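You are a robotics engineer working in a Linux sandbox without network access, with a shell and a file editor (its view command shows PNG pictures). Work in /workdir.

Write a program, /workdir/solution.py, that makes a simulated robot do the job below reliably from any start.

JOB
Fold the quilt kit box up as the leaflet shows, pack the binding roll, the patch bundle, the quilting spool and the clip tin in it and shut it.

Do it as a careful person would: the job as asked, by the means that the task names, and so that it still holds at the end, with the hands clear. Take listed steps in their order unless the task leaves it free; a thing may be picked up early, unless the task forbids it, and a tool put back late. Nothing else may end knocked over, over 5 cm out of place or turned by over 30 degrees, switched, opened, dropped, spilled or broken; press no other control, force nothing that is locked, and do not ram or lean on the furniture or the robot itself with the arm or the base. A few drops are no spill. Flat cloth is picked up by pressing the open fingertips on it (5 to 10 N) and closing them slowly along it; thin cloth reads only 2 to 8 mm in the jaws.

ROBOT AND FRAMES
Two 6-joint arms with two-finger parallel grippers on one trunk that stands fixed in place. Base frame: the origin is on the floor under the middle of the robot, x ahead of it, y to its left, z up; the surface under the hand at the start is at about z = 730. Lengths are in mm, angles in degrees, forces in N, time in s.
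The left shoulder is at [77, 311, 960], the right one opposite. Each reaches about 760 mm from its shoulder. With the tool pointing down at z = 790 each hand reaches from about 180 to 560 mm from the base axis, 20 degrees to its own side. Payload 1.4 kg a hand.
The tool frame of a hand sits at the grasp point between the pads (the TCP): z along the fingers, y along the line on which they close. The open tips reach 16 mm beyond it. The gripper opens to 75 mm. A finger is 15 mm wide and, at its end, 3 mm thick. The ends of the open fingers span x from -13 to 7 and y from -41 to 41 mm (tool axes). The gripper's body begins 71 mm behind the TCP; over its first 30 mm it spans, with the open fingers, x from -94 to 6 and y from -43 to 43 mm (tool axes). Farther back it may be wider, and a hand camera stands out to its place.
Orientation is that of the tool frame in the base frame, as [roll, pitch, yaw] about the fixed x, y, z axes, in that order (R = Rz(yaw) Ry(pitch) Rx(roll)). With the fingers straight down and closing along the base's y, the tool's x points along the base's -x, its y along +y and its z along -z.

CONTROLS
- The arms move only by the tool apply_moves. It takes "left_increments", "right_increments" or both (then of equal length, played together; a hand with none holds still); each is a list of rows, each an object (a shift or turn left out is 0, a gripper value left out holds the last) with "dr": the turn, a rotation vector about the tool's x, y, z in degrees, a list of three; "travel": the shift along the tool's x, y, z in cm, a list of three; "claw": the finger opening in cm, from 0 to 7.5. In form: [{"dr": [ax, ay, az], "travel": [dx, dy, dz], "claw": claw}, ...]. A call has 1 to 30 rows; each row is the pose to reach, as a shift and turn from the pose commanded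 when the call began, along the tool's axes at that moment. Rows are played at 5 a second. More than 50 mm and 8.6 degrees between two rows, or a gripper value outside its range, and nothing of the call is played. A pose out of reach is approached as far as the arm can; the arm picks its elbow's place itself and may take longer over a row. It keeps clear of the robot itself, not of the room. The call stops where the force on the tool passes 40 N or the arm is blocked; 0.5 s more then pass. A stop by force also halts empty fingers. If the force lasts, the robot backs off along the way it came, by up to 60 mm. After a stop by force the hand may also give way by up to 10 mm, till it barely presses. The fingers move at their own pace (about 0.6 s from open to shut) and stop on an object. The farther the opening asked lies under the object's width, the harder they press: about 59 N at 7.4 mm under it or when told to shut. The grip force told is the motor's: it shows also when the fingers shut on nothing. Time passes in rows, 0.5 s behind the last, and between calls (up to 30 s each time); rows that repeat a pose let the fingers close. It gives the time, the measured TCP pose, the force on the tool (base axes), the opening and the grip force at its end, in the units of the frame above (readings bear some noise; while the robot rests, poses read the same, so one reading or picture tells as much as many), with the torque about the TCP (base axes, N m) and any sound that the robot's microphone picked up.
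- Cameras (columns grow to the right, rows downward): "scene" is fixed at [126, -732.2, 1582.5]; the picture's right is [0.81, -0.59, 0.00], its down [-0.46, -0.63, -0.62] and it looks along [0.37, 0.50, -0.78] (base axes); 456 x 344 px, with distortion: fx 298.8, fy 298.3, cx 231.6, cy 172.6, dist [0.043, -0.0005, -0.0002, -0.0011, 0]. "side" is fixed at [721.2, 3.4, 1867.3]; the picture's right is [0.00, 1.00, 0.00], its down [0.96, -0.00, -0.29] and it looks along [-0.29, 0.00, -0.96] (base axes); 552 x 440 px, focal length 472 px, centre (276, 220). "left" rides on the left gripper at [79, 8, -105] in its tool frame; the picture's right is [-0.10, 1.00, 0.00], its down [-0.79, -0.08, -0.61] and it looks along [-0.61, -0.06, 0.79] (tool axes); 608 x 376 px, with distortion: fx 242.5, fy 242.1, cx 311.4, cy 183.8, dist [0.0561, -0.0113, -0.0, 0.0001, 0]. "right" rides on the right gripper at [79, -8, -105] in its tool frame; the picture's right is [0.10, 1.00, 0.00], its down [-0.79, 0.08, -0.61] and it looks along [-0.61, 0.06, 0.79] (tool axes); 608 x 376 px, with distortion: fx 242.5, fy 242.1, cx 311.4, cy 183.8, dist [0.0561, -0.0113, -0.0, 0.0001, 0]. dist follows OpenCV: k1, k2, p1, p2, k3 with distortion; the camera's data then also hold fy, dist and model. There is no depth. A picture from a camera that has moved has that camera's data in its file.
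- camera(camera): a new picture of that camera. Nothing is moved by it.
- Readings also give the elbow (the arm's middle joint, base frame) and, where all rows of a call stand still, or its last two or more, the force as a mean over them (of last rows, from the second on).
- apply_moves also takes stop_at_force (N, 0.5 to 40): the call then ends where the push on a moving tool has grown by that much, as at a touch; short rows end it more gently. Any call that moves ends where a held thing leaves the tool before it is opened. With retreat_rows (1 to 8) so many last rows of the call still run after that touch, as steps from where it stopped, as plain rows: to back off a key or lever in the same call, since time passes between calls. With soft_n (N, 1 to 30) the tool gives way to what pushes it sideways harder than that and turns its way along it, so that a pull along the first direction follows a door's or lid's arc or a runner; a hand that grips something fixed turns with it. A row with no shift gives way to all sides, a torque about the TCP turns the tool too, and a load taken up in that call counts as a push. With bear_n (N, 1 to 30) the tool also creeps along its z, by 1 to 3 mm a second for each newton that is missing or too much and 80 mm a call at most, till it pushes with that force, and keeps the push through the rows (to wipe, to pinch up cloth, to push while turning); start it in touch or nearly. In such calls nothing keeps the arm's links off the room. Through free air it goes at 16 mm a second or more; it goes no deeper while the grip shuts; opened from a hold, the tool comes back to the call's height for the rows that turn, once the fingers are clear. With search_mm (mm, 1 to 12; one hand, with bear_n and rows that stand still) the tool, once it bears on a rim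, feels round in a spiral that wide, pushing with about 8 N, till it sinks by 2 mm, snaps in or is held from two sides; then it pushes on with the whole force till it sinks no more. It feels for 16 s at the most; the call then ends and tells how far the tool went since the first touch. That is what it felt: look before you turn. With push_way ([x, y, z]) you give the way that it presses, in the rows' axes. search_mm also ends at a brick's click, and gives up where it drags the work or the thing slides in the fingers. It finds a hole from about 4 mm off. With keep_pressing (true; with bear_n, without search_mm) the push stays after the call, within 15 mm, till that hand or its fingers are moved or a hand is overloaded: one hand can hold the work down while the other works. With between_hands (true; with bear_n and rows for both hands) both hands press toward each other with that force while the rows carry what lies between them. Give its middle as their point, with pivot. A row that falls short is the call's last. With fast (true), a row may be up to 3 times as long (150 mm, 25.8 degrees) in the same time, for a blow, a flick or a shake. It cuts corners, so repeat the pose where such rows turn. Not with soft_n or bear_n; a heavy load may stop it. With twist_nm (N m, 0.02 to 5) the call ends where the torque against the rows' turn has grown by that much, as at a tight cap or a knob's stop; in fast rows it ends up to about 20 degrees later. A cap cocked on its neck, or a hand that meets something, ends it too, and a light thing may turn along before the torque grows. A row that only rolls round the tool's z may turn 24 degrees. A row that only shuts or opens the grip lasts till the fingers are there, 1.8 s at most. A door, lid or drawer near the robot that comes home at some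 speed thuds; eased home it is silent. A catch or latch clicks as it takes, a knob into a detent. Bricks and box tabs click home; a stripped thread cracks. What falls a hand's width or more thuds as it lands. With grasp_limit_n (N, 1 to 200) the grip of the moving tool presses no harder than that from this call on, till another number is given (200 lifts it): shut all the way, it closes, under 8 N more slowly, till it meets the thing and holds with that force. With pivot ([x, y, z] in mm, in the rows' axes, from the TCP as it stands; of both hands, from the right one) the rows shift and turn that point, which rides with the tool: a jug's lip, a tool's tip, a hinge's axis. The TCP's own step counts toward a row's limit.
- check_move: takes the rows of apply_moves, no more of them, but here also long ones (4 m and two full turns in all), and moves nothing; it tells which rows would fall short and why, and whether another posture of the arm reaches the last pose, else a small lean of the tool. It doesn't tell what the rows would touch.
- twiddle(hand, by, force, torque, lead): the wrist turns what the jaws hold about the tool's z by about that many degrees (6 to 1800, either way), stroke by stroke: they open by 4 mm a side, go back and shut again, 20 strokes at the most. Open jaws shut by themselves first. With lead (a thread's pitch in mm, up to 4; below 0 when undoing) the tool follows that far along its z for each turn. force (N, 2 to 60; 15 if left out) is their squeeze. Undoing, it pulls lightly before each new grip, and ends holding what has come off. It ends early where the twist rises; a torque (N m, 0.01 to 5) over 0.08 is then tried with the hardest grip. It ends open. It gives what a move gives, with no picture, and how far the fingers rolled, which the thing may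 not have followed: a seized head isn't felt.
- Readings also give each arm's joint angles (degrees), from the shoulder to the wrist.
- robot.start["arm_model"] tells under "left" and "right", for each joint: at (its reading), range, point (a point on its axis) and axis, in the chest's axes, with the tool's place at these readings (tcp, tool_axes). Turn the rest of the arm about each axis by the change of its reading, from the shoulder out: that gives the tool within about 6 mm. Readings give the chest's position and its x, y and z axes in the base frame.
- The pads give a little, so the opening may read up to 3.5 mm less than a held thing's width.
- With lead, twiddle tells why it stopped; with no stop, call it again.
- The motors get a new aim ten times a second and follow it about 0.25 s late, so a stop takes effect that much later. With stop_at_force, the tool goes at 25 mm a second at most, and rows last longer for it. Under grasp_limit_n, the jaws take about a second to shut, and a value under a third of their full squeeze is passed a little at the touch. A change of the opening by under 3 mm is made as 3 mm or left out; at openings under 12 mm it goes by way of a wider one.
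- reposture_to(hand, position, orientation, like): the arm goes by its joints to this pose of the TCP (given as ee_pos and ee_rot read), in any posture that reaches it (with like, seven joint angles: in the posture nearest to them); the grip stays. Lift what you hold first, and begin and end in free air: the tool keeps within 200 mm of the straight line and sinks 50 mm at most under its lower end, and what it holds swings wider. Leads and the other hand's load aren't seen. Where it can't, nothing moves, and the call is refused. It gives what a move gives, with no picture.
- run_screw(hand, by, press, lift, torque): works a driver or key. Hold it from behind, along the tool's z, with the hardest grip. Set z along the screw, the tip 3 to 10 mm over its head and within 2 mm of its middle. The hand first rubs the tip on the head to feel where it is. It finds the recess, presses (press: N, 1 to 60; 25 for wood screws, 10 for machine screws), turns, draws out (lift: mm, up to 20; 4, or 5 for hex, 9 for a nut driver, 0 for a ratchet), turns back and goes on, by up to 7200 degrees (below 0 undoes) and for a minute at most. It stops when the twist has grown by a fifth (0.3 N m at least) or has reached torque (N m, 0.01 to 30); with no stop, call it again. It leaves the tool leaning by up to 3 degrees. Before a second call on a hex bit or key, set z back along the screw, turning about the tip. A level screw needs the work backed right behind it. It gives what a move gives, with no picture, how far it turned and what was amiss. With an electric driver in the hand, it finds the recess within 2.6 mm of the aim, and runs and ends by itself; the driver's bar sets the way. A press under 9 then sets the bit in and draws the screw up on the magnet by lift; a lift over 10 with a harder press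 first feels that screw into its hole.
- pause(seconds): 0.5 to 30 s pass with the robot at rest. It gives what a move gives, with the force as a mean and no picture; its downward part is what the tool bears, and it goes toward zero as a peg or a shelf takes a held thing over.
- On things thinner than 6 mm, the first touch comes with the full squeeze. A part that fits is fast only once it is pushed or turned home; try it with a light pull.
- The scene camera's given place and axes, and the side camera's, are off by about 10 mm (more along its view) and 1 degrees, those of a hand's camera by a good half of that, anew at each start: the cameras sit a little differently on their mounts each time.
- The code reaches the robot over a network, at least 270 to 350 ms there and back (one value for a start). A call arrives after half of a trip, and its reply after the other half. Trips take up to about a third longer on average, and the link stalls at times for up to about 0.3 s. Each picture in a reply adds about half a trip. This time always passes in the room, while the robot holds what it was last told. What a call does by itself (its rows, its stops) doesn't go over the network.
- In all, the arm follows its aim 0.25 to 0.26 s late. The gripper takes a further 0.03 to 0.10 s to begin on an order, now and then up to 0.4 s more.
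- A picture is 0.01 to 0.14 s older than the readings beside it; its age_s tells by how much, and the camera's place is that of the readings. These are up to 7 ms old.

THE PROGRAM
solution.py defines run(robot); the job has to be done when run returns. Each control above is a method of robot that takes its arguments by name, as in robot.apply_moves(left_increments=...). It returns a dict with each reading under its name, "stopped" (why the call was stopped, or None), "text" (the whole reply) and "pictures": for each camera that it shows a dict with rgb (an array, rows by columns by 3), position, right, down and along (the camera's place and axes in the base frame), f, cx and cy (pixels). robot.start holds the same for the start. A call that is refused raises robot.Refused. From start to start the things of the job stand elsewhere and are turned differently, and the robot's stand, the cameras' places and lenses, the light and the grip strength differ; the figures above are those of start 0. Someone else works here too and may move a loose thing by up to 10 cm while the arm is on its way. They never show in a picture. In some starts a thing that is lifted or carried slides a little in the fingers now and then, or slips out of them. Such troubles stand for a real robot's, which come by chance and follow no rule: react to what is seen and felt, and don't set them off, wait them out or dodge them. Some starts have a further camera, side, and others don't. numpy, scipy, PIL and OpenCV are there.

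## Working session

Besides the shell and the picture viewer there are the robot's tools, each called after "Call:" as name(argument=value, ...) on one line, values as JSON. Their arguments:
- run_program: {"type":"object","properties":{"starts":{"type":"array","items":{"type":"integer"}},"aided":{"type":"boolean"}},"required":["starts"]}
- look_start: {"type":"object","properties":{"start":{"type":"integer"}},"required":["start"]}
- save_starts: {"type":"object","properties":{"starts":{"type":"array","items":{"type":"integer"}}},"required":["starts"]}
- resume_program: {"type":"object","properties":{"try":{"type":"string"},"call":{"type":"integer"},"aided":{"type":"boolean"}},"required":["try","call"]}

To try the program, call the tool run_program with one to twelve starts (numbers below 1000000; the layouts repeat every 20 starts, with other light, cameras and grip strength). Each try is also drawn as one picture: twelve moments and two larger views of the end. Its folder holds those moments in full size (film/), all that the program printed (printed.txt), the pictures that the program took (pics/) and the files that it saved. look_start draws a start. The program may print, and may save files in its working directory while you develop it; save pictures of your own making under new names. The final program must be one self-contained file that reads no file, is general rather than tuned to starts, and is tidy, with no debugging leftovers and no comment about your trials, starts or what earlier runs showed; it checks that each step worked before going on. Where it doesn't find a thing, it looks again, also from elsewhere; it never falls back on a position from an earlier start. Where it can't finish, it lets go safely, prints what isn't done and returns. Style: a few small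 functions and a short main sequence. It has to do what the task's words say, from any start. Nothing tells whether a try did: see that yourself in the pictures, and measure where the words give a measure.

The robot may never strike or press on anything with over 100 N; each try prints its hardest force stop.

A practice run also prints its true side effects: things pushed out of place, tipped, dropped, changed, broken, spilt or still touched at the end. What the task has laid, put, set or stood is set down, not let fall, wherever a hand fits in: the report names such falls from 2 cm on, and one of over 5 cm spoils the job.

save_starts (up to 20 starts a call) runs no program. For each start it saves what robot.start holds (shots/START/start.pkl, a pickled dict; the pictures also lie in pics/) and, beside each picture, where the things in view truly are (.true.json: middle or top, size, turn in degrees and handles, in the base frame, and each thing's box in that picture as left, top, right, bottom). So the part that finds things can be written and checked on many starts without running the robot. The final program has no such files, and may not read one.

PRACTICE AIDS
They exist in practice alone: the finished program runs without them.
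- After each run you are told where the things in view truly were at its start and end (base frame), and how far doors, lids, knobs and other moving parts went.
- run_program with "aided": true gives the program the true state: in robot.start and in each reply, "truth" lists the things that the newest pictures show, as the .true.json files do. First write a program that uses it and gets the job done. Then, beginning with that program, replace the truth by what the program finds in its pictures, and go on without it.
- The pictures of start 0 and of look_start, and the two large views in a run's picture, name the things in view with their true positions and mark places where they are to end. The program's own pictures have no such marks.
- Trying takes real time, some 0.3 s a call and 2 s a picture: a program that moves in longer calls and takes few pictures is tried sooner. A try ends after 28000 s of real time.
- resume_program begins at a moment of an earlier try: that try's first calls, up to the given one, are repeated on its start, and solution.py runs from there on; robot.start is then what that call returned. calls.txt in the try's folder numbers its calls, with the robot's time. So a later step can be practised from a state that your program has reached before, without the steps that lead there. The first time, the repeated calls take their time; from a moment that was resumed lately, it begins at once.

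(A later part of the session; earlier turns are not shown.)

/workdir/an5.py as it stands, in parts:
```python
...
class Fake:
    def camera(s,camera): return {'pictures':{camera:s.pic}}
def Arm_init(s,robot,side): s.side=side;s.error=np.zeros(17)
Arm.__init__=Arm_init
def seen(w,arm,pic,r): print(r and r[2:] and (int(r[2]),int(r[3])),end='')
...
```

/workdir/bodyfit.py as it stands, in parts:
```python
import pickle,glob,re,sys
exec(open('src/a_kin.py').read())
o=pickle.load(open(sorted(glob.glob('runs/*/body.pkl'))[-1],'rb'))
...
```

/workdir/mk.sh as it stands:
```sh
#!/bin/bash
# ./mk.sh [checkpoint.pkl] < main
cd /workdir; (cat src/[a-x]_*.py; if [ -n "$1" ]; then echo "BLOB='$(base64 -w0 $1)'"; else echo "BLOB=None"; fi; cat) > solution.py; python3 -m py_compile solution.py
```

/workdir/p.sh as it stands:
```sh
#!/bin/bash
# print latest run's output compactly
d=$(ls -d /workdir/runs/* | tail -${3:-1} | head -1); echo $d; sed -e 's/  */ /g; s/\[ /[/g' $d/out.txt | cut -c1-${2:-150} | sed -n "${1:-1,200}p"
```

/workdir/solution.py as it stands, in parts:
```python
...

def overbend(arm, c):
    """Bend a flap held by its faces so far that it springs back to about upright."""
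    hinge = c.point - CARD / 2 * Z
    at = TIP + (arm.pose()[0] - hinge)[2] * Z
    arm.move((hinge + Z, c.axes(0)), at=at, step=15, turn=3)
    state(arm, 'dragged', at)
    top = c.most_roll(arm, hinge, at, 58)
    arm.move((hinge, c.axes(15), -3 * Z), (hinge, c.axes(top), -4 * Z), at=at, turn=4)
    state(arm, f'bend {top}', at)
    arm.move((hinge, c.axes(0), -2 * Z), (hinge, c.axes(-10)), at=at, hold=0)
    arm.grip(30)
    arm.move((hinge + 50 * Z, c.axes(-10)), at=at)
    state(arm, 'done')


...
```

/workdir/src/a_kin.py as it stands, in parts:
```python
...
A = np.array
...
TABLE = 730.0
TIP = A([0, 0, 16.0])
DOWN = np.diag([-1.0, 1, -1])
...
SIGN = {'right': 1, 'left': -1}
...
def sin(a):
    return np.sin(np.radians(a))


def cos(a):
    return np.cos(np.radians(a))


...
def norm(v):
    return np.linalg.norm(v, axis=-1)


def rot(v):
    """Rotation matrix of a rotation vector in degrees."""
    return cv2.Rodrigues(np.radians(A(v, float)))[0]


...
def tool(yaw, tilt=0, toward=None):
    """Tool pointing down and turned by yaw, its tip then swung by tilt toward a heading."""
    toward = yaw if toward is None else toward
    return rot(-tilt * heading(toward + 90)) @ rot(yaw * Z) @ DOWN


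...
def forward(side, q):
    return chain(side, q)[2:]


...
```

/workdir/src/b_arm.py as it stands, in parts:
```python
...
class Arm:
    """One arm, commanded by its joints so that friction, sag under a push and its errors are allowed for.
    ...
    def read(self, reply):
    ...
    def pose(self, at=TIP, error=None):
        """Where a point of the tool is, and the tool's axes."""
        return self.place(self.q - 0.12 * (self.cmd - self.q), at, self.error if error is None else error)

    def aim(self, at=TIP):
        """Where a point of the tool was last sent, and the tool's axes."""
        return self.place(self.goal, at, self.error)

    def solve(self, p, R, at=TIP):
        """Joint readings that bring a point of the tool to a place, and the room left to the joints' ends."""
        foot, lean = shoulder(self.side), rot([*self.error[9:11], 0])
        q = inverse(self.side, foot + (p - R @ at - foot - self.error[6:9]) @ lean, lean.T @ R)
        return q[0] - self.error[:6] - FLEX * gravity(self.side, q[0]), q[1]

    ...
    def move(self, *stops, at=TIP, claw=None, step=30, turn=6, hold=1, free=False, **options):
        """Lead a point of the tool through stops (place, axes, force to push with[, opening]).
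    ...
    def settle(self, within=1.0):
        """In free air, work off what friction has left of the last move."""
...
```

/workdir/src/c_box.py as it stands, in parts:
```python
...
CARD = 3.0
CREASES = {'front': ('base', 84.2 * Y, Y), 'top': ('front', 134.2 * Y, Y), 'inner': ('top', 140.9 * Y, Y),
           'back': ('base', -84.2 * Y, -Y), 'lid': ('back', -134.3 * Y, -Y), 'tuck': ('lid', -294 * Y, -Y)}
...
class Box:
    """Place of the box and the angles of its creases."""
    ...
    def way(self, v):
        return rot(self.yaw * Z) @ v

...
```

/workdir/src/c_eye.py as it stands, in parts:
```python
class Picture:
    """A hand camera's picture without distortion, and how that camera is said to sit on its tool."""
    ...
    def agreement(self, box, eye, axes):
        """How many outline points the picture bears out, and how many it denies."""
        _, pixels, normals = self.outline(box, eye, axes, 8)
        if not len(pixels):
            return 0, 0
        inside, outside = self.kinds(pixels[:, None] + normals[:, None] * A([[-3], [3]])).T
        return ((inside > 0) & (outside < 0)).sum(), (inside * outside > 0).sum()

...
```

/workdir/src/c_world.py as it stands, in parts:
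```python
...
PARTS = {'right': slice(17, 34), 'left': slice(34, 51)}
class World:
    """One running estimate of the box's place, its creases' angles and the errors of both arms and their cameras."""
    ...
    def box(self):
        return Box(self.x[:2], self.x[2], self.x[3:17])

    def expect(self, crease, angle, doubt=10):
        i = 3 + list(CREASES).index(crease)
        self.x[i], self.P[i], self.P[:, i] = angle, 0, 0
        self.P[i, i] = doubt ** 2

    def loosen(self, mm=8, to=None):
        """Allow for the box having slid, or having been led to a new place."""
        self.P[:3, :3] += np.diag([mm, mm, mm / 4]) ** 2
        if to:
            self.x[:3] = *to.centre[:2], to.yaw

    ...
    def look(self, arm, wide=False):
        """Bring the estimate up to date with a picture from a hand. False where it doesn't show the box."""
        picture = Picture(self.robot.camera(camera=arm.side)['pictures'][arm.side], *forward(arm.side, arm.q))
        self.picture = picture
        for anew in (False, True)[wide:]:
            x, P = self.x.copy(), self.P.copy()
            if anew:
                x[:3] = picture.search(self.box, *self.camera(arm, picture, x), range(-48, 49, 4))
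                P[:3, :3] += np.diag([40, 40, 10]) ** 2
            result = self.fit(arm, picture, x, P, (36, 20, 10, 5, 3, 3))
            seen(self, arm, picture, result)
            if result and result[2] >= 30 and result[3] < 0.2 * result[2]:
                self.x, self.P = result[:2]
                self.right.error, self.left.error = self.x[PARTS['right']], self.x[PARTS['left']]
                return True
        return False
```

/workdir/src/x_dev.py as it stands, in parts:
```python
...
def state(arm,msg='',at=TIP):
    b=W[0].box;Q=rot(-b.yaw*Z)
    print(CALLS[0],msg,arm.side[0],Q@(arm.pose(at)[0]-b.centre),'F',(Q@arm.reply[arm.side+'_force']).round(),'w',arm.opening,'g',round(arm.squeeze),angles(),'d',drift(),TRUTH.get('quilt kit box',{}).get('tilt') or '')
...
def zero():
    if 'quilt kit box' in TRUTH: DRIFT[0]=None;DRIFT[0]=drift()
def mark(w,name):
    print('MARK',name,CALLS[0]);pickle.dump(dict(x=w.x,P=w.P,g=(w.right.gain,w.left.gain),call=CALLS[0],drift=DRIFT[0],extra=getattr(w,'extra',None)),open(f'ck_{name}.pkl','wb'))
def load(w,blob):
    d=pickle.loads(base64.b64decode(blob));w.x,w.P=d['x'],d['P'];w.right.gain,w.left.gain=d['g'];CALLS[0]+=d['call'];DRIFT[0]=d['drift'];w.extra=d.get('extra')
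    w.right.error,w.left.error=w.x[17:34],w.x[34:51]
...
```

View /workdir/m.png

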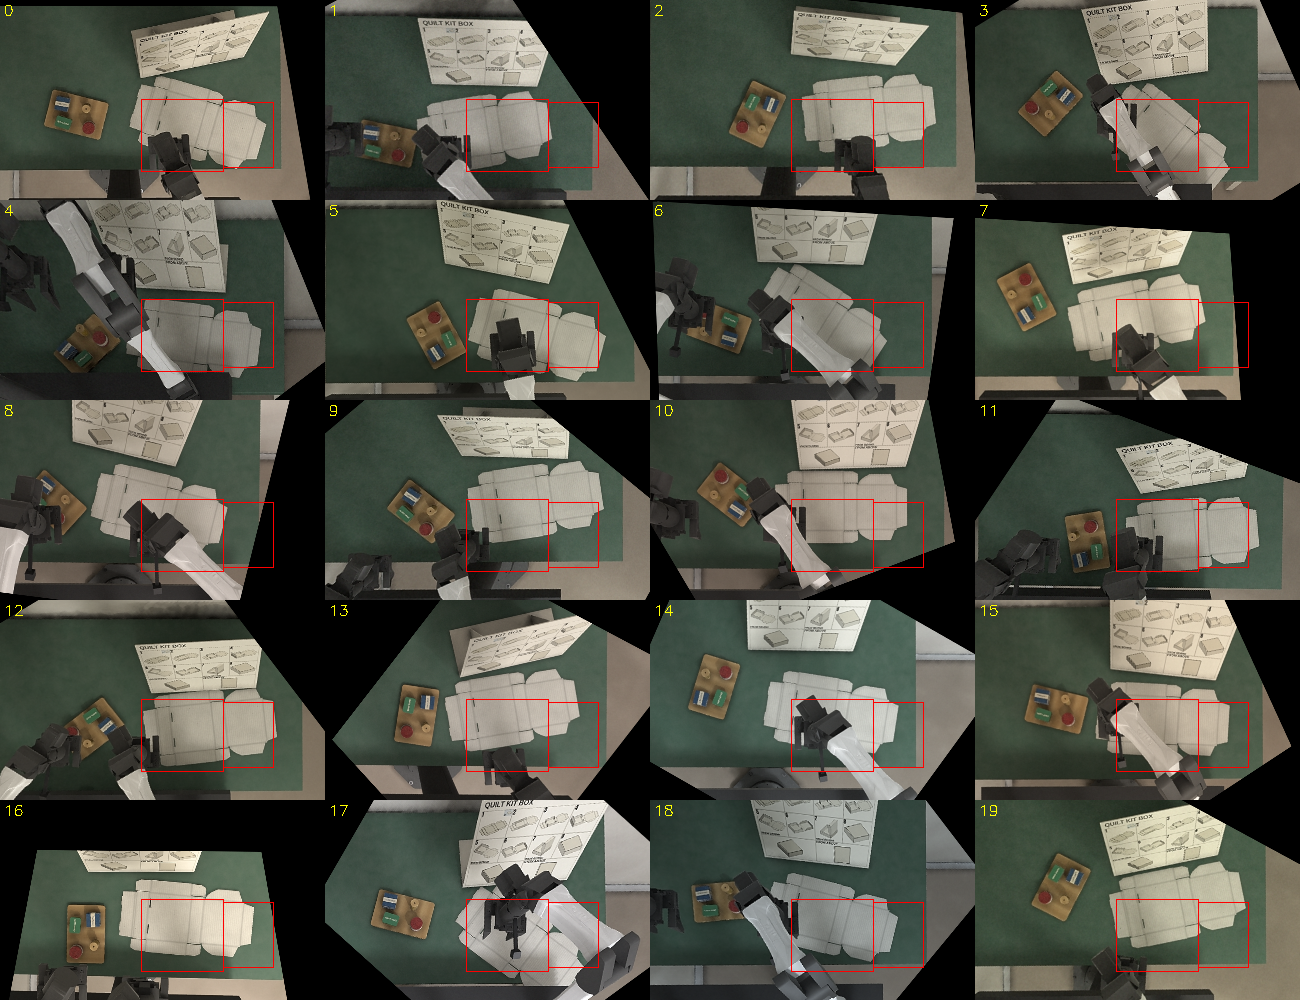

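```bash
cd /workdir
python3 - <<'EOF'
s=open('/workdir/src/c_eye.py').read()
s=s.replace("return ((inside > 0) & (outside < 0)).sum(), (inside * outside > 0).sum()","return ((inside > 0) & (outside < 0)).sum(), (inside < 0).sum()")
open('/workdir/src/c_eye.py','w').write(s)
s=open('/workdir/src/c_world.py').read()
s=s.replace("""        picture = Picture(self.robot.camera(camera=arm.side)['pictures'][arm.side], *forward(arm.side, arm.q))
        self.picture = picture
""","""        picture = arm.picture()
""")
open('/workdir/src/c_world.py','w').write(s)
s=open('/workdir/src/b_arm.py').read()
s+='''
    def picture(self):
        self.read(self.robot.camera(camera=self.side))
        return Picture(self.reply['pictures'][self.side], *forward(self.side, self.q))
'''
open('/workdir/src/b_arm.py','w').write(s)
s=open('/workdir/an5.py').read()
s=s.replace("Arm.__init__=Arm_init","Arm.__init__=Arm_init;Arm.picture=lambda s:Picture(rb.pic,*forward(s.side,s.q))")
open('/workdir/an5.py','w').write(s)
EOF
python3 an5.py | grep -v tip | cut -c1-100
cat > src/d_fold.py <<'EOF'


WIDTH = {'side': 50.5, 'wing': 42.6, 'tuck': 43.7, 'inner': 46.9}


class Failed(Exception):
    """A step that could not be done."""


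class Crease:
    """Tool poses about a crease that lies on the table: one finger inside it, the other beyond its flap."""

    def __init__(self, box, flap, along, hand):
        _, point, out = CREASES[flap]
        self.out, self.hand = box.way(out), hand
        self.axis = np.cross(self.out, Z)
        self.point = box(*point) + CARD * Z + along * self.axis
        self.width = WIDTH[flap.strip('+-')]

    def axes(self, roll):
        y = self.hand * self.out
        return rot(self.axis * roll) @ np.c_[np.cross(Z, y), y, -Z]

    def inner_tip(self, opening):
        return TIP - self.hand * opening / 2 * Y

    def outer_tip(self, opening):
        return TIP + self.hand * opening / 2 * Y

    def spot(self, angle, r):
        """A point on the flap's outer face when it stands at an angle."""
        return self.point - CARD / 2 * Z + rot(self.axis * angle) @ (r * self.out - CARD / 2 * Z)

    def most_roll(self, arm, p, at, most):
        return next((roll for roll in range(most, 10, -2) if arm.solve(p, self.axes(roll), at)[1] > 3), 10)


def travel(arm, p, R, over=90, at=TIP, **options):
    """Go up, across and to the place above a point."""
    p0, R0 = arm.aim(at)
    up = max(TABLE + over - p0[2], 0) * Z
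    arm.move((p0 + up, R0), (A([p[0], p[1], max(TABLE + over, p[2])]), R), at=at, step=45, turn=7.5,
             free=True, **options)


def park(arm):
    travel(arm, A([260, -430 * SIGN[arm.side], 930]), tool(0), 170)


def survey(world, arm, views, wide=False):
    """Look at the box from several sides, which also shows how the arm and its camera are off."""
    good = 0
    for place, R in views:
        p = world.box(*place)
        p[0] = np.clip(p[0], 290, 440)
        travel(arm, p, R, 110, claw=75)
        good += world.look(arm, wide and not good)
    if good < 2:
        raise Failed('the box is not to be seen')


def aim_at(world, arm, flap, along, hand):
    """Hover over a crease with open fingers, and look till the box is found where the hand expects it."""
    for _ in range(4):
        c = Crease(world.box, flap, along, hand)
        travel(arm, c.point, c.axes(-3), 70, c.inner_tip(c.width + 11), claw=c.width + 11, grasp_limit_n=200)
        world.loosen()
        if not world.look(arm):
            find_again(world, arm)
        elif norm(Crease(world.box, flap, along, hand).point - c.point) < 20:
            return Crease(world.box, flap, along, hand)
    raise Failed('the box does not stay in sight')


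def find_again(world, arm):
    for place in ((-110, 0, 200), (-60, -90 * SIGN[arm.side], 200)):
        travel(arm, world.box(*place), tool(0), claw=75)
        if world.look(arm, True):
            return
    raise Failed('the box is not to be seen')


def pinch(arm, c, force):
    """Press one fingertip on a flap's root and close the other on its edge."""
    wide, root = c.width + 11, c.point - 4 * c.out
    arm.move((root + 8 * Z, c.axes(-3)), at=c.inner_tip(wide), step=20, free=True)
    arm.settle()
    arm.move((root, c.axes(-3)), (root, c.axes(-3), -18 * Z), at=c.inner_tip(wide), step=3)
    arm.move((root, c.axes(-3), -18 * Z - 2 * c.out), at=c.inner_tip(c.width), claw=c.width - 24, hold=6,
             grasp_limit_n=force)
    state(arm, 'pinch', c.inner_tip(arm.opening))


def tip_up(arm, c, most):
    """Roll the hand about the pinched flap's root, and let the flap go."""
    wide, root, push = c.width + 11, c.point - 4 * c.out, arm.push
    for roll in np.linspace(0, c.most_roll(arm, root, c.inner_tip(arm.opening), most), 4)[1:]:
        if arm.squeeze < 2 or not arm.move((root, c.axes(roll), push), at=c.inner_tip(arm.opening), turn=3, hold=0):
            break
    state(arm, f'roll {roll:.0f}', c.inner_tip(arm.opening))
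    arm.move((root, arm.aim()[1], push / 3, wide), (root + 10 * Z, c.axes(0), 0, wide), at=c.inner_tip, hold=0,
             grasp_limit_n=200)


def clamp(arm, c, angle):
    """Shut on a half raised flap, rising so that its edge stays put on the pad."""
    deep, root = c.width * sin(angle) - 5, c.point - 2 * c.out + 4 * Z
    wide = c.width * cos(angle) + 10
    arm.move((root + 8 * Z, c.axes(0), 0, wide), at=c.inner_tip, step=20, free=True)
    arm.settle()
    arm.move((root, c.axes(0), 0, wide), (root, c.axes(0), 0, wide - 8),
             *[(root + (c.width * sin(a) - deep - 4) * Z, c.axes(0), -1 * Z, deep * cos(a) / sin(a))
               for a in np.linspace(angle + 6, 90, 8)], at=c.inner_tip, hold=4, grasp_limit_n=60)
    state(arm, f'clamp {angle:.0f}')
    return 1 < arm.opening < 6


def overbend(arm, c, most):
    """Bend a flap held by its faces so far that it springs back to about upright."""
    hinge = c.point - CARD / 2 * Z
    depth = (arm.pose()[0] - hinge)[2]
    at = TIP + depth * Z
    arm.move((hinge + Z, c.axes(0)), at=at, step=15, turn=3)
    state(arm, 'dragged', at)
    roll = c.most_roll(arm, hinge, at, 48)
    arm.move((hinge, c.axes(15), -3 * Z), (hinge, c.axes(roll), -4 * Z), at=at, turn=4)
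    state(arm, f'bend {roll}', at)
    r = c.width - 15
    wide = 6 + 16 * sin(most - 90 - roll)
    arm.move((c.spot(90 + roll, r), c.axes(roll), -4 * Z, wide), (c.spot(most, r), c.axes(roll), -6 * Z, wide),
             at=c.outer_tip, step=6, hold=2)
    state(arm, 'push', c.outer_tip(arm.opening))
    arm.move((c.spot(90 + roll, r), c.axes(roll), -3 * Z, 16), (c.spot(105, r), c.axes(15), -1 * Z, 16),
             (c.spot(70, r), c.axes(0), 0, 26), (c.spot(70, r) + 40 * Z, c.axes(0), 0, 26), at=c.outer_tip, hold=0)
    state(arm, 'done')


def lift_flap(world, arm, flap, along, hand, goal):
    """Tip a flap up stroke by stroke till it rests at an angle. Leaves the hand above it."""
    for _ in range(8):
        c = aim_at(world, arm, flap, along, hand)
        angle = world.box.angle[flap]
        if angle > goal:
            return c
        pinch(arm, c, 14 if angle > 5 else 10)
        tip_up(arm, c, 48 if angle > 5 else 28)
        world.expect(flap, angle + 12)
    raise Failed(f'the {flap} does not come up')


def raise_flap(world, arm, flap, along, hand, most, goal=None):
    for _ in range(3):
        c = lift_flap(world, arm, flap, along, hand, 35)
        if clamp(arm, c, world.box.angle[flap]):
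            world.loosen(to=goal)
            overbend(arm, Crease(world.box, flap, along, hand), most)
            world.expect(flap, 0.58 * (most - 13))
            return
    raise Failed(f'the {flap} could not be gripped')
EOF
cat > src/e_walls.py <<'EOF'


def slant(arm, points, toward, least, yaw=None):
    """Tool axes with the tip swung toward a heading, by as little as it takes to reach all the points."""
    yaw = toward - 90 * SIGN[arm.side] if yaw is None else yaw
    tilt = next((t for t in range(least, 50, 3) if min(arm.solve(p, tool(yaw, t, toward))[1] for p in points) > 12), 50)
    print('slant', tilt)
    return tool(yaw, tilt, toward)


def hold(arm, p, R, force=16):
    """Press on the card with the shut fingers."""
    travel(arm, p, R, claw=0, grasp_limit_n=30)
    arm.move((p + 7 * Z, R), step=25, free=True)
    arm.settle(2)
    arm.move((p, R), (p, R, -force * Z), step=4)
    state(arm, 'hold')


def let_go(arm, up=90):
    p, R = arm.aim()
    arm.move((p, R), (p + up * Z, R), hold=0)


def fold_ear(world, arm, ear, most, toward, least, yaw=None):
    """Sweep an ear round with the shut fingers, rising so that it does not scrape on the floor of the box."""
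    box, (side, point, out) = world.box, CREASES[ear]
    end, hand, stops = out[1], np.sign(point[0]), []
    middle = 95 + 18 * cos(box.angle[side])
    for a in [-40, *range(-15, most + 1, 15)]:
        r, turned = 46 - max(a, 0) / 25, max(a, 0)
        stops.append((box(hand * (middle - r * sin(a)), end * (82 + r * cos(turned)), 13 + 15 * min(turned / 80, 1)),
                      box.way([-hand * cos(a), -end * sin(a), 0]) * np.clip(a / 60 + 0.3, 0, 1.5)))
    R = slant(arm, [p for p, _ in stops], toward, least, yaw)
    travel(arm, stops[0][0], R, claw=0, grasp_limit_n=30)
    arm.move((stops[0][0], R), step=20, free=True)
    arm.settle(2)
    for i in range(1, len(stops), 3):
        arm.move(*[(p, R, push) for p, push in stops[i:i + 3]], hold=0)
        state(arm, ear)
    arm.move((stops[-4][0], R), (stops[-4][0] + 60 * Z, R))
    state(arm, 'up')
    world.expect(ear, 0.58 * (most - 13))
EOF
./mk.sh <<'EOF'
def main(w):
    R,L=w.right,w.left
    park(L)
    survey(w,R,[((-90,0,200),tool(0)),((-70,-30,120),tool(75)),((-30,60,110),tool(-70,25,10)),((-50,-70,110),tool(10,30,80)),((-30,10,110),tool(-30,25,-60))],True);zero()
    b=w.box;goal=Box([np.clip(b.centre[0],360,385),np.clip(b.centre[1],-260,-220)],0)
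    mark(w,'survey')
    raise_flap(w,R,'side-',-20,1,157,goal);mark(w,'near')
    raise_flap(w,R,'side+',20,-1,157);mark(w,'far')
    lift_flap(w,R,'inner',-25,1,24);mark(w,'inner')
EOF
```

```text
(108, 0)(96, 0)(71, 0)(84, 0)(128, 0)(104, 0)
 13 right [-0.1   0.1   0.06  2.28 -0.33 -4.69  0.17 -0.05  0.91  0.09 -0.25 -3.98  1.6  13.4   0.3 
(32, 0)(49, 0)(59, 0)(1, 0)(1, 0)(80, 0)(34, 0)
 13 left [ 0.14  0.73 -0.12  0.51  0.02  1.9  -2.75 -0.19  1.6   0.21 -0.81 -1.5  -3.63 -0.24 -0.11 
(72, 0)(141, 0)(88, 0)(86, 0)(99, 0)(86, 0)
 16 right [-0.02  0.5  -0.59  1.18 -0.45  0.96  0.03 -0.    1.37  0.01 -0.17  1.69 -3.77 -1.41  0.24
(87, 0)(110, 0)(48, 0)(90, 0)(122, 0)(148, 0)
 16 left [ 0.3   1.05 -0.38 -1.74  0.95  1.06 -4.31  0.22  3.34  0.11 -0.84 -0.3  -5.19  5.05 -0.21 
(73, 0)(132, 0)(88, 0)(84, 0)(93, 0)(93, 0)
 15 right [ 0.03  0.67 -0.35 -1.39  1.75 -0.43 -0.07  0.    1.46 -0.03 -0.71  6.5   3.3  -8.52 -0.37
(8, 0)(2, 11)(47, 0)(59, 0)(80, 0)(59, 0)(52, 0)
 15 left [-0.09  0.45 -0.21  2.85  1.07  3.65  3.61 -0.66 -1.62 -0.   -0.45  1.34 -3.21  3.04 -0.08 
```

Call:
run_program(starts=[16], aided=true)

```text
start 16: the program crashed; ended at 7 s after 5 calls; force stops 0; side effects: none; picture: runs/040_start16/film.png
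truly, at the start (base frame, mm): quilt kit box middle [431.0, -170.0, 731.0], turned 176.0 degrees; binding roll middle [299.0, 189.0, 753.0], turned -90.0 degrees; quilt kit box inside top [431.0, -172.0, 733.0], turned 176.0 degrees; patch bundle middle [423.0, 125.0, 749.0], turned -86.0 degrees; quilting spool middle [326.0, 117.0, 755.0], turned -90.0 degrees; clip tin middle [401.0, 195.0, 747.0], turned -93.0 degrees; quilt kit box right front ear middle [321.0, -52.0, 731.0], turned to -0.0 degrees (shut 90.0, open 0.0); quilt kit box right side middle [313.0, -161.0, 731.0], turned to 0.0 degrees (shut 90.0, open 0.0); parts board middle [361.0, 157.0, 734.0], turned -90.0 degrees; quilt kit box front wall middle [439.0, -61.0, 731.0], turned to -0.0 degrees (shut 90.0, open 0.0); quilt kit box right back ear middle [305.0, -270.0, 731.0], turned to 0.0 degrees (shut 90.0, open 0.0); quilt kit box wall top middle [441.0, -33.0, 731.0], turned to -0.0 degrees (shut 90.0, open 0.0); quilt kit box inner wall middle [444.0, -5.0, 731.0], turned to -0.0 degrees (shut 90.0, open 0.0); quilt kit box back wall middle [423.0, -279.0, 731.0], turned to -0.0 degrees (shut 90.0, open 0.0); quilt kit box right lid wing middle [307.0, -378.0, 731.0], turned to 0.0 degrees (shut 90.0, open 0.0); quilt kit box left front ear middle [558.0, -69.0, 731.0], turned to -0.0 degrees (shut 90.0, open 0.0)
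truly, at the end (base frame, mm): quilt kit box middle [431.0, -170.0, 731.0], turned 176.0 degrees; binding roll middle [299.0, 189.0, 753.0], turned -90.0 degrees; quilt kit box inside top [431.0, -172.0, 733.0], turned 176.0 degrees; patch bundle middle [423.0, 125.0, 749.0], turned -86.0 degrees; quilting spool middle [326.0, 117.0, 755.0], turned -90.0 degrees; clip tin middle [401.0, 195.0, 747.0], turned -93.0 degrees; quilt kit box right side middle [313.0, -161.0, 731.0], turned to 0.0 degrees (shut 90.0, open 0.0); quilt kit box right back ear middle [305.0, -270.0, 731.0], turned to 0.0 degrees (shut 90.0, open 0.0); quilt kit box right front ear middle [321.0, -52.0, 731.0], turned to -0.0 degrees (shut 90.0, open 0.0); quilt kit box back wall middle [423.0, -279.0, 731.0], turned to -0.0 degrees (shut 90.0, open 0.0); quilt kit box front wall middle [439.0, -61.0, 731.0], turned to -0.0 degrees (shut 90.0, open 0.0); quilt kit box wall top middle [441.0, -33.0, 731.0], turned to -0.0 degrees (shut 90.0, open 0.0); quilt kit box inner wall middle [444.0, -5.0, 731.0], turned to -0.0 degrees (shut 90.0, open 0.0); quilt kit box right lid wing middle [307.0, -378.0, 731.0], turned to 0.0 degrees (shut 90.0, open 0.0); quilt kit box left side middle [550.0, -179.0, 731.0], turned to 0.0 degrees (shut 90.0, open 0.0); quilt kit box lid middle [416.0, -383.0, 731.0], turned to 0.0 degrees (shut 90.0, open 0.0)
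truly, parts that move: quilt kit box right front ear turns from 90 (shut) to 0 (open) degrees: -0 at the start, -0 to -0 on the way, -0 at the end; quilt kit box right side turns from 90 (shut) to 0 (open) degrees: 0 at the start, 0 to 0 on the way, 0 at the end; quilt kit box front wall turns from 90 (shut) to 0 (open) degrees: -0 at the start, -0 to -0 on the way, -0 at the end; quilt kit box right back ear turns from 90 (shut) to 0 (open) degrees: 0 at the start, 0 to 0 on the way, 0 at the end; quilt kit box wall top turns from 90 (shut) to 0 (open) degrees: -0 at the start, -0 to -0 on the way, -0 at the end; quilt kit box inner wall turns from 90 (shut) to 0 (open) degrees: -0 at the start, -0 to -0 on the way, -0 at the end; quilt kit box back wall turns from 90 (shut) to 0 (open) degrees: -0 at the start, -0 to -0 on the way, -0 at the end; quilt kit box right lid wing turns from 90 (shut) to 0 (open) degrees: 0 at the start, 0 to 0 on the way, 0 at the end
Traceback (most recent call last):
  File "solution.py", line 792, in run
    main(w)
    ~~~~^^^
  File "solution.py", line 798, in main
    survey(w,R,[((-90,0,200),tool(0)),((-70,-30,120),tool(75)),((-30,60,110),tool(-70,25,10)),((-50,-70,110),tool(10,30,80)),((-30,10,110),tool(-30,25,-60))],True);zero()
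    ~~~~~~^^^^^^^^^^^^^^^^^^^^^^^^^^^^^^^^^^^^^^^^^^^^^^^^^^^^^^^^^^^^^^^^^^^^^^^^^^^^^^^^^^^^^^^^^^^^^^^^^^^^^^^^^^^^^^^^^^^^^^^^^^^^^^^^^^^^^^^^^^^^^^^^^^^^^^^^^
  File "solution.py", line 585, in survey
    good += world.look(arm, wide and not good)
            ~~~~~~~~~~^^^^^^^^^^^^^^^^^^^^^^^^
  File "solution.py", line 516, in look
    picture = arm.picture()
  File "solution.py", line 266, in picture
    self.read(self.robot.camera(camera=self.side))
    ~~~~~~~~~^^^^^^^^^^^^^^^^^^^^^^^^^^^^^^^^^^^^^
  File "solution.py", line 133, in read
    self.reply, self.opening = reply, reply[side + '_opening']
                                      ~~~~~^^^^^^^^^^^^^^^^^^^
KeyError: 'right_opening'
```

```bash
cd /workdir && ./p.sh 1,80 170
```

```text
/workdir/runs/040_start16
```

```bash
cd /workdir && python3 - <<'EOF'
s=open('/workdir/src/b_arm.py').read()
s=s.replace("""        self.read(self.robot.camera(camera=self.side))
        return Picture(self.reply['pictures'][self.side], *forward(self.side, self.q))""","""        return Picture(self.robot.camera(camera=self.side)['pictures'][self.side], *forward(self.side, self.q))""")
open('/workdir/src/b_arm.py','w').write(s)
EOF
sed -n '/^def main/,$p' solution.py > m1.txt; ./mk.sh < m1.txt; cat m1.txt
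```

```text
def main(w):
    R,L=w.right,w.left
    park(L)
    survey(w,R,[((-90,0,200),tool(0)),((-70,-30,120),tool(75)),((-30,60,110),tool(-70,25,10)),((-50,-70,110),tool(10,30,80)),((-30,10,110),tool(-30,25,-60))],True);zero()
    b=w.box;goal=Box([np.clip(b.centre[0],360,385),np.clip(b.centre[1],-260,-220)],0)
    mark(w,'survey')
    raise_flap(w,R,'side-',-20,1,157,goal);mark(w,'near')
    raise_flap(w,R,'side+',20,-1,157);mark(w,'far')
    lift_flap(w,R,'inner',-25,1,24);mark(w,'inner')
```

Call:
run_program(starts=[16], aided=true)

```text
start 16: the program ran to its end; ended at 284 s after 145 calls; force stops 0; side effects: none; picture: runs/041_start16/film.png
truly, at the start (base frame, mm): quilt kit box middle [431.0, -170.0, 731.0], turned 176.0 degrees; binding roll middle [299.0, 189.0, 753.0], turned -90.0 degrees; quilt kit box inside top [431.0, -172.0, 733.0], turned 176.0 degrees; patch bundle middle [423.0, 125.0, 749.0], turned -86.0 degrees; quilting spool middle [326.0, 117.0, 755.0], turned -90.0 degrees; clip tin middle [401.0, 195.0, 747.0], turned -93.0 degrees; quilt kit box right front ear middle [321.0, -52.0, 731.0], turned to -0.0 degrees (shut 90.0, open 0.0); quilt kit box right side middle [313.0, -161.0, 731.0], turned to 0.0 degrees (shut 90.0, open 0.0); parts board middle [361.0, 157.0, 734.0], turned -90.0 degrees; quilt kit box front wall middle [439.0, -61.0, 731.0], turned to -0.0 degrees (shut 90.0, open 0.0); quilt kit box right back ear middle [305.0, -270.0, 731.0], turned to 0.0 degrees (shut 90.0, open 0.0); quilt kit box wall top middle [441.0, -33.0, 731.0], turned to -0.0 degrees (shut 90.0, open 0.0); quilt kit box inner wall middle [444.0, -5.0, 731.0], turned to -0.0 degrees (shut 90.0, open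 0.0); quilt kit box back wall middle [423.0, -279.0, 731.0], turned to -0.0 degrees (shut 90.0, open 0.0); quilt kit box right lid wing middle [307.0, -378.0, 731.0], turned to 0.0 degrees (shut 90.0, open 0.0); quilt kit box left front ear middle [558.0, -69.0, 731.0], turned to -0.0 degrees (shut 90.0, open 0.0)
truly, at the end (base frame, mm): quilt kit box middle [402.0, -218.0, 732.0], turned 179.0 degrees; binding roll middle [299.0, 189.0, 753.0], turned -90.0 degrees; quilt kit box inside top [401.0, -219.0, 733.0], turned 179.0 degrees; patch bundle middle [423.0, 125.0, 749.0], turned -86.0 degrees; quilting spool middle [326.0, 117.0, 755.0], turned -90.0 degrees; clip tin middle [401.0, 195.0, 747.0], turned -93.0 degrees; quilt kit box inner wall middle [403.0, -57.0, 746.0], turned to 35.8 degrees (shut 90.0, open 0.0); quilt kit box wall top middle [403.0, -80.0, 732.0], turned to 0.1 degrees (shut 90.0, open 0.0); quilt kit box front wall middle [403.0, -108.0, 732.0], turned to -0.2 degrees (shut 90.0, open 0.0); quilt kit box right front ear middle [301.0, -107.0, 755.0], turned to 0.0 degrees (shut 90.0, open 0.0); quilt kit box left front ear middle [506.0, -109.0, 755.0], turned to -1.3 degrees (shut 90.0, open 0.0); quilt kit box right side middle [300.0, -217.0, 755.0], turned to 70.9 degrees (shut 90.0, open 0.0); parts board middle [361.0, 157.0, 734.0], turned -90.0 degrees; quilt kit box left side middle [504.0, -219.0, 755.0], turned to 68.7 degrees (shut 90.0, open 0.0); quilt kit box back wall middle [400.0, -327.0, 732.0], turned to 0.0 degrees (shut 90.0, open 0.0); quilt kit box right back ear middle [299.0, -325.0, 755.0], turned to 0.0 degrees (shut 90.0, open 0.0)
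truly, parts that move: quilt kit box right front ear turns from 90 (shut) to 0 (open) degrees: -0 at the start, -0 to -0 on the way, 0 at the end; quilt kit box right side turns from 90 (shut) to 0 (open) degrees: 0 at the start, 0 to 133.6 on the way, 70.9 at the end; quilt kit box front wall turns from 90 (shut) to 0 (open) degrees: -0 at the start, -0.2 to 0.1 on the way, -0.2 at the end; quilt kit box right back ear turns from 90 (shut) to 0 (open) degrees: 0 at the start, 0 to 0 on the way, 0 at the end; quilt kit box wall top turns from 90 (shut) to 0 (open) degrees: -0 at the start, -0.3 to 5.8 on the way, 0.1 at the end; quilt kit box inner wall turns from 90 (shut) to 0 (open) degrees: -0 at the start, -0 to 75.8 on the way, 35.8 at the end; quilt kit box back wall turns from 90 (shut) to 0 (open) degrees: -0 at the start, -0.1 to 0.1 on the way, 0 at the end; quilt kit box right lid wing turns from 90 (shut) to 0 (open) degrees: 0 at the start, 0 to 0.1 on the way, 0.1 at the end
```

```bash
cd /workdir && ./p.sh 1,80 170
```

```text
/workdir/runs/041_start16
5 look r 174 0 [423.1 -166.8 -3.1] moved [3.1 23.2 8.9] d [7.9 -3.2 -0.9] 
7 look r 83 0 [423. -166.2 -3.5] moved [-0.1 0.6 -0.4] d [8. -3.8 -0.5] 
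9 look r 123 0 [422.9 -167. -4.7] moved [-0.2 -0.8 -1.2] d [8.1 -3. 0.7] 
11 look r 96 0 [423.4 -166.8 -4.5] moved [0.5 0.2 0.2] d [7.6 -3.2 0.5] 
13 look r 112 0 [423.4 -166.5 -4.3] moved [0. 0.3 0.2] d [7.6 -3.5 0.3] 
MARK survey 13
15 look r 70 0 [424.5 -168.8 -4.5] moved [1.1 -2.3 -0.2] d [-1.1 2.3 0.2] 
20 pinch r [-90.8 -19.5 5.2] F [-5. 1. 20.] w 52.3 g 14 d [-2.1 2.3 0.2] 
23 roll 28 r [-95.7 -19.5 7.3] F [-3. 0. 15.] w 25.4 g 0 side-=10 d [-1.1 3.3 0.2] 
26 look r 67 0 [423.5 -167.1 -4.1] moved [-1. 1.7 0.4] d [-0.1 1.6 -0.2] 
29 pinch r [-91.2 -20.1 5.4] F [-4. 0. 19.] w 49.9 g 16 d [-1.1 1.6 -0.2] 
32 roll 44 r [-94.4 -21.7 9.8] F [-7. -3. 18.] w 45.6 g 11 side-=56 d [-0.1 1.6 -0.2] 
35 look r 63 0 [423.5 -167.1 -4. ] moved [0. 0. 0.1] d [-0.1 1.6 -0.3] 
40 pinch r [-92.9 -20.1 5.3] F [-5. 2. 17.] w 44.9 g 9 side-=25 d [-2.1 1.6 -0.3] 
43 roll 44 r [-96.1 -21.9 11.1] F [-8. -2. 19.] w 40.2 g 10 side-=75 d [-2.1 1.6 -0.3] 
46 look r 55 0 [420.9 -167.4 -3.6] moved [-2.6 -0.3 0.4] d [-0.5 1.9 -0.2] 
51 clamp 36 r [-88.6 -22.5 33.3] F [-6. -2. 1.] w 2.3 g 38 side-=88 d [4.5 0.9 -0. ] 1
52 dragged r [-87.3 -22.1 4. ] F [4. 3. -3.] w 2.3 g 38 d [5.4 0.5 -0.3] 1
53 bend 46 r [-83. -19.8 2.1] F [-5. -0. 7.] w 2.3 g 38 side-=133 d [11.4 2.5 -0.8] 
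54 push r [-67.1 -20.1 19.9] F [-9. 0. 7.] w 11.7 g 2 d [15.4 2.5 -0.9] 
55 done r [-89.3 -19.3 73. ] F [0. -1. -4.] w 25.7 g 0 side-=71 d [13.4 0.5 -0.3] 
MARK near 55
57 look r 61 0 [399.9 -218.6 -0.3] moved [14.9 1.4 -0.3] d [-1.5 -0.9 -0. ] side-=67(71)
60 pinch r [95.6 -17.6 6.9] F [10. 2. 15.] w 51.9 g 10 d [-0.5 0.1 -0. ] 
62 roll 28 r [98.8 -18.8 7.4] F [1. -0. 13.] w 25.7 g 0 side+=4 d [-2.5 0.1 -0. ] 
65 look r 59 0 [397.3 -218.8 -0.1] moved [-2.6 -0.2 0.1] d [-1.9 0.3 -0.1] 
71 pinch r [95.4 -17.5 6.6] F [7. 2. 15.] w 51.9 g 6 d [-0.9 0.3 -0.1] 
74 roll 28 r [94.8 -17.1 6.8] F [4. 1. 14.] w 48.8 g 6 side+=34 d [-1.9 0.3 -0.1] 
77 look r 53 0 [398.1 -218.1 -0.1] moved [0.8 0.7 -0. ] d [-1.7 -0.4 -0.1] 
83 pinch r [98.4 -16.2 6.4] F [7. 1. 15.] w 47.2 g 16 side+=11 d [-1.7 -0.4 -0.1] 
86 roll 48 r [97.1 -14.3 10.6] F [1. 0. 19.] w 45.2 g 14 side+=63 d [-1.7 -0.4 -0.1] 
89 look r 50 0 [400.1 -217.8 -0.5] moved [1.9 0.3 -0.3] d [-1.7 0.3 0.2] 
95 pinch r [98.5 -17. 6.8] F [2. 1. 15.] w 41.3 g 12 side+=30 d [-0.7 0.3 0.2] 
98 roll 48 r [96.6 -14.4 11.3] F [0. 1. 20.] w 38.2 g 12 side+=84 d [-0.7 0.3 0.2] 
101 look r 40 0 [406.4 -216. -1.1] moved [6.3 1.8 -0.6] d [-2. -0.4 0.2] 
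104 clamp 41 r [94.8 -20.9 31.3] F [9. 2. 3.] w 2.0 g 47 side+=90 d [-1. -0.4 -0.9] 
105 dragged r [92.3 -22. 3.9] F [-3. -1. -2.] w 2.0 g 47 d [-3. -0.4 -0.8] 1
106 bend 48 r [92.2 -23.2 4.3] F [-1. -0. 9.] w 2.0 g 47 side+=137 front ear+=-2 back ear+=-2 d [-5. -3.4 -0.8] 
107 push r [68.7 -22.3 26.6] F [3. -2. 7.] w 11.7 g 2 d [-10. -4.4 -0.3] 
108 done r [91.3 -19.4 63.6] F [-1. 1. -4.] w 25.7 g 0 side+=69 d [-13. 3.6 0.2] 
MARK far 108
110 look r 56 0 [395.1 -211.7 -0.7] moved [-11.3 4.3 0.4] d [-1.7 -0.8 -0.2] 
115 pinch r [-21. 140.5 5.8] F [2. 5. 14.] w 46.4 g 8 d [-1.7 -0.8 -0.2] 
118 roll 28 r [-20.4 142.6 8.9] F [3. 4. 16.] w 43.7 g 8 top=6 inner=25 d [-1.7 -1.8 -0.7] 
121 look r 57 0 [394. -214.7 -0.6] moved [-1. -3. 0.1] d [-0.6 -0.8 -0.3] 
127 pinch r [-23.7 140. 5.6] F [6. 6. 14.] w 47.2 g 10 top=-0 inner=6 d [-0.6 0.2 -0.3] 
130 roll 48 r [-23.4 141.2 9.9] F [1. 2. 21.] w 44.5 g 13 top=5 inner=52 d [-0.6 -0.8 -0.3] 
133 look r 51 0 [394.6 -214.8 -0.6] moved [0.6 -0.1 0.1] d [-1.2 -0.7 -0.3] 
139 pinch r [-24.2 141.5 5.6] F [2. 5. 14.] w 41.3 g 12 top=-0 inner=25 d [-0.2 0.3 -0.3] 
142 roll 48 r [-24.4 141.2 10.3] F [1. 2. 21.] w 39.4 g 8 top=3 inner=76 d [-0.2 0.3 -0.3] 
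145 look r 40 0 [394.4 -213.3 -0.5] moved [-0.2 1.5 0. ] d [0. -1.2 -0.4] 
MARK inner 145
```

```bash
cd /workdir && python3 - <<'EOF'
import pickle,glob
for f in sorted(glob.glob('runs/*/log.pkl')):
    try: L=pickle.load(open(f,'rb'))
    except Exception as e: continue
    M={};last={}
    for e in L:
        o=e.get('o',e) if isinstance(e,dict) else None
        if not o: continue
        for t in o.get('truth') or []:
            if 'now' in t:
                k=t['name'][14:];M[k]=max(M.get(k,0),t['now']);last[k]=t['now']
    s={k:(round(v),round(last[k])) for k,v in M.items() if v>120}
    if s: print(f[5:16],s)
print([t for t in o['truth'] if 'side' in t['name'] and 'now' in t][:1])
EOF
```

```text
023_start16 {'left side': (126, 75)}
026_start16 {'right side': (122, 63), 'left side': (143, 75)}
027_start16 {'right back ear': (170, 90)}
029_start16 {'left front ear': (149, 77), 'left back ear': (146, 75)}
031_start16 {'right side': (132, 70), 'left side': (134, 73)}
033_start16 {'left back ear': (158, 63), 'right back ear': (158, 82), 'right front ear': (129, 65), 'left front ear': (125, 63)}
035_start16 {'right front ear': (126, 126), 'left front ear': (126, 126)}
039_start16 {'left front ear': (150, 87), 'right front ear': (150, 87)}
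041_start16 {'right side': (134, 71), 'left side': (137, 69)}
[{'name': 'quilt kit box right side', 'centre': [300.0, -217.0, 755.0], 'moves': 'turns', 'axis': [0.01, 1.0, 0.0], 'pivot': [308.0, -217.0, 732.0], 'now': 70.9, 'shut_open': [90.0, 0.0]}]
```

```bash
cd /workdir && cat > an6.py <<'EOF'
exec(open('an5.py').read().split('for st in')[0])
def seen(*a): pass
for st in (13,16,15):
    D=pickle.load(open(f'/tmp/D{st}.pkl','rb'));rb=Fake();w=World(rb);c=pickle.load(open(f'/tmp/ck{st}.pkl','rb'));w.x=c['x']
    for side in SIGN:
        arm=getattr(w,side);arm.error=w.x[PARTS[side]];row=[]
        for d in D:
            if d['side']!=side or d['tag']=='free': continue
            arm.q,arm.cmd=d['q'],d['cmd'];P=Picture(d['pic'],*forward(side,d['q']));e,a=w.camera(arm,P,w.x);tip,R=arm.pose();m=d['m']
            if d['tag']=='above': print(*row);row=[st,side[0],'tilt %2.0f'%np.degrees(np.arccos(-R[2,2]))]
            row.append('| %4.1f %4.1f %s'%(arm.place(arm.q,TIP,arm.error)[0][2]-730,tip[2]-730,'%4.1f'%((m['eye']+m['axes']@a.T@(tip-e))[2]-730) if m else '  - '))
        print(*row)
EOF
python3 an6.py
```

```text
13 r tilt  3 | 25.5 26.4 26.4 |  4.0  5.3  4.9 |  3.0  5.3  4.9 |  2.0  5.5  5.0 |  0.8  5.9  4.5 | 21.1 19.1 19.7
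13 r tilt  3 | 22.2 22.5 22.1 |  3.8  5.4  4.5 |  2.9  5.3  4.4 |  2.0  5.5  4.6 |  0.5  5.3  4.7 | 21.0 19.3 19.5
13 r tilt 31 | 24.0 22.6 22.2 |  4.1  6.0  4.9 |  2.3  5.5  5.1 |  1.1  6.1  5.4 | -0.7  6.7 -13.5 | 20.5 18.4 18.6
13 r tilt 32 | 17.2 17.7 17.3 |  3.3  6.1  2.2 |  1.9  7.3 -1.7 | -0.3  8.2 -2.5 | -8.8  3.1   -  | 20.8 20.1 19.4

13 l tilt  1 | 21.5 20.4 22.5 |  2.4  5.1  4.8 |  1.3  5.7  4.4 |  0.5  7.0  5.0 | -1.2  8.0  4.7 | 16.3 13.9 16.6
13 l tilt 33 | 18.5 16.6 16.9 |  2.7  6.3  4.7 |  0.9  8.1  4.3 | -1.1 10.3  4.3 | -6.1 10.5   -  | 21.1 19.8 20.5
13 l tilt 44 | 17.9 18.9 18.8 |  3.5  6.2  5.5 |  2.1  7.2  5.1 |  0.2  8.2  4.7 | -1.5 10.4  4.9 | 20.1 19.0 19.5
13 l tilt 13 | 17.8 15.7 16.9 |  2.6  5.9  4.3 |  1.3  6.8  4.5 | -0.1  8.3  4.4 | -3.3  8.6  4.0 | 12.4  9.3 11.3

16 r tilt  2 | 23.5 22.5 23.1 |  3.1  4.4  3.7 |  2.3  4.4  3.4 |  1.7  4.9  3.6 |  1.1  5.8  3.9 | 21.6 20.2 21.0
16 r tilt  1 | 22.9 23.5 23.1 |  3.4  4.5  4.0 |  2.8  4.7  3.7 |  2.3  5.2  3.7 |  1.0  5.2  3.8 | 23.8 22.9 23.3
16 r tilt 30 | 25.2 26.0 24.9 |  3.8  5.2  4.5 |  2.6  5.1  3.7 |  1.6  5.7  3.8 |  0.5  6.6  3.7 | 23.3 21.8 21.8
16 r tilt 34 | 20.4 21.7 19.1 |  3.2  5.6  0.9 |  2.1  7.0  2.3 |  0.2  8.0  2.3 | -6.1  5.0   -  | 23.6 23.3 16.4

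16 l tilt  3 | 23.1 21.3 23.7 |  2.2  4.9  4.4 |  1.3  5.6  4.2 |  0.7  7.0  4.1 | -0.3  8.6  4.3 | 17.2 14.8 17.7
16 l tilt 35 | 21.4 19.1 21.4 |  2.6  5.4  5.7 |  1.2  7.5  5.7 | -0.4  9.9  5.6 | -5.3  9.9   -  | 14.6 12.1 16.1
16 l tilt 44 | 22.3 23.4 23.8 |  2.1  4.3  4.2 |  0.9  5.5  4.2 | -0.4  7.1  3.8 | -1.7  9.6  4.0 | 19.2 18.0 19.7
16 l tilt 15 | 19.5 17.0 19.7 |  2.3  5.3  4.7 |  1.3  6.5  4.5 |  0.2  8.0  4.3 | -2.4  8.8  4.5 | 15.0 12.2 15.8

15 r tilt  3 | 23.6 24.5 24.0 |  3.3  4.8  4.3 |  3.0  5.4  4.4 |  2.2  5.7  3.9 |  1.8  6.7  4.0 | 20.1 18.6 19.6
15 r tilt  3 | 23.5 24.4 23.9 |  3.1  4.3  3.4 |  2.7  4.8  3.4 |  2.5  5.6  3.3 |  0.9  5.3  3.4 | 22.9 21.9 22.8
15 r tilt 28 | 20.6 19.6 20.1 |  3.4  5.1  4.1 |  2.4  5.4  3.7 |  1.7  6.2  3.9 |  0.9  7.5  3.7 | 20.4 19.0 19.7
15 r tilt 36 | 25.3 26.7 28.9 |  3.0  4.9 -1.2 |  2.1  6.6  2.0 |  0.8  8.5  2.4 | -5.6  5.6   -  | 23.5 22.7 22.8

15 l tilt  4 | 21.0 20.0 21.6 |  1.6  3.8  4.5 |  0.6  4.3  4.6 | -0.4  5.2  4.6 | -2.5  5.3 -10.5 | 14.4 11.7 14.3
15 l tilt 31 | 12.2 12.8 12.9 |  1.6  5.1  4.4 | -0.1  6.5  4.2 | -1.7  8.7  4.3 | -8.3  6.6   -  |  7.4  5.4  6.5
15 l tilt 43 | 18.2 18.7 18.8 |  2.9  5.2  4.4 |  1.1  5.5 -1.0 | -0.5  6.7 -3.0 | -2.4  8.4 -7.6 | 18.6 17.6 18.3
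15 l tilt 11 | 15.6 16.1 17.4 |  1.3  4.5  4.6 |  0.2  5.4  4.4 | -1.4  6.1  4.3 | -4.6  5.9  2.9 | 11.0  8.7 10.6
```

```bash
cd /workdir && python3 - <<'EOF'
s=open('src/b_arm.py').read()
s=s.replace("0.12 * (self.cmd - self.q)","0.07 * (self.cmd - self.q)")
open('src/b_arm.py','w').write(s)
s=open('src/a_kin.py').read()
s=s.replace("TIP = A([0, 0, 16.0])","TIP = A([0, 0, 17.0])")
open('src/a_kin.py','w').write(s)
s=open('src/d_fold.py').read()
i=s.index("    r = c.width - 15");j=s.index("    state(arm, 'done')")
s=s[:i]+'''    p, R = arm.aim(c.outer_tip(3))
    low = A([p[0], p[1], TABLE + 13])
    arm.move((p, R, -7 * Z, 6), (low, R, -15 * Z, 12), at=c.outer_tip, step=4, hold=2)
    state(arm, 'push', c.outer_tip(arm.opening))
    arm.move((p, R, -3 * Z, 16), (c.spot(100, depth), c.axes(10), -1 * Z, 16),
             (c.spot(80, depth), c.axes(0), 0, 26), (c.spot(80, depth) + 45 * Z, c.axes(0), 0, 26), at=c.outer_tip, hold=0)
'''+s[j:]
s=s.replace("def overbend(arm, c, most):","def overbend(arm, c):").replace("Crease(world.box, flap, along, hand), most)","Crease(world.box, flap, along, hand))")
s=s.replace("def raise_flap(world, arm, flap, along, hand, most, goal=None):","def raise_flap(world, arm, flap, along, hand, goal=None):").replace("world.expect(flap, 0.58 * (most - 13))","world.expect(flap, 80)")
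s=s.replace("roll = c.most_roll(arm, hinge, at, 48)","roll = c.most_roll(arm, hinge, at, 54)")
open('src/d_fold.py','w').write(s)
EOF
cat > m1.txt <<'EOF'
def main(w):
    R,L=w.right,w.left
    park(L)
    survey(w,R,[((-90,0,200),tool(0)),((-70,-30,120),tool(75)),((-30,60,110),tool(-70,25,10)),((-50,-70,110),tool(10,30,80)),((-30,10,110),tool(-30,25,-60))],True);zero()
    b=w.box;goal=Box([np.clip(b.centre[0],360,385)-10,np.clip(b.centre[1],-260,-220)],0)
    mark(w,'survey')
    raise_flap(w,R,'side-',-20,1,goal);mark(w,'near')
    raise_flap(w,R,'side+',20,-1);mark(w,'far')
    lift_flap(w,R,'inner',-25,1,22);mark(w,'inner')
    travel(R,w.box(-20,-200,130),tool(0))
    survey(w,L,[((-90,190,170),tool(-30,10,-60)),((-30,170,120),tool(30,30,-70)),((-20,190,120),tool(-80,25,-50)),((-60,120,120),tool(0,35,-90))]);mark(w,'left')
    b=w.box;p=b(0,40,3);hold(L,p,slant(L,[p],-70,35))
    fold_ear(w,R,'back ear+',150,90,15,-70)
    fold_ear(w,R,'back ear-',150,90,15,-60)
    let_go(L);L.move((b(0,160,120),L.aim()[1]));mark(w,'back')
EOF
./mk.sh < m1.txt
```

```text
(no output)
```

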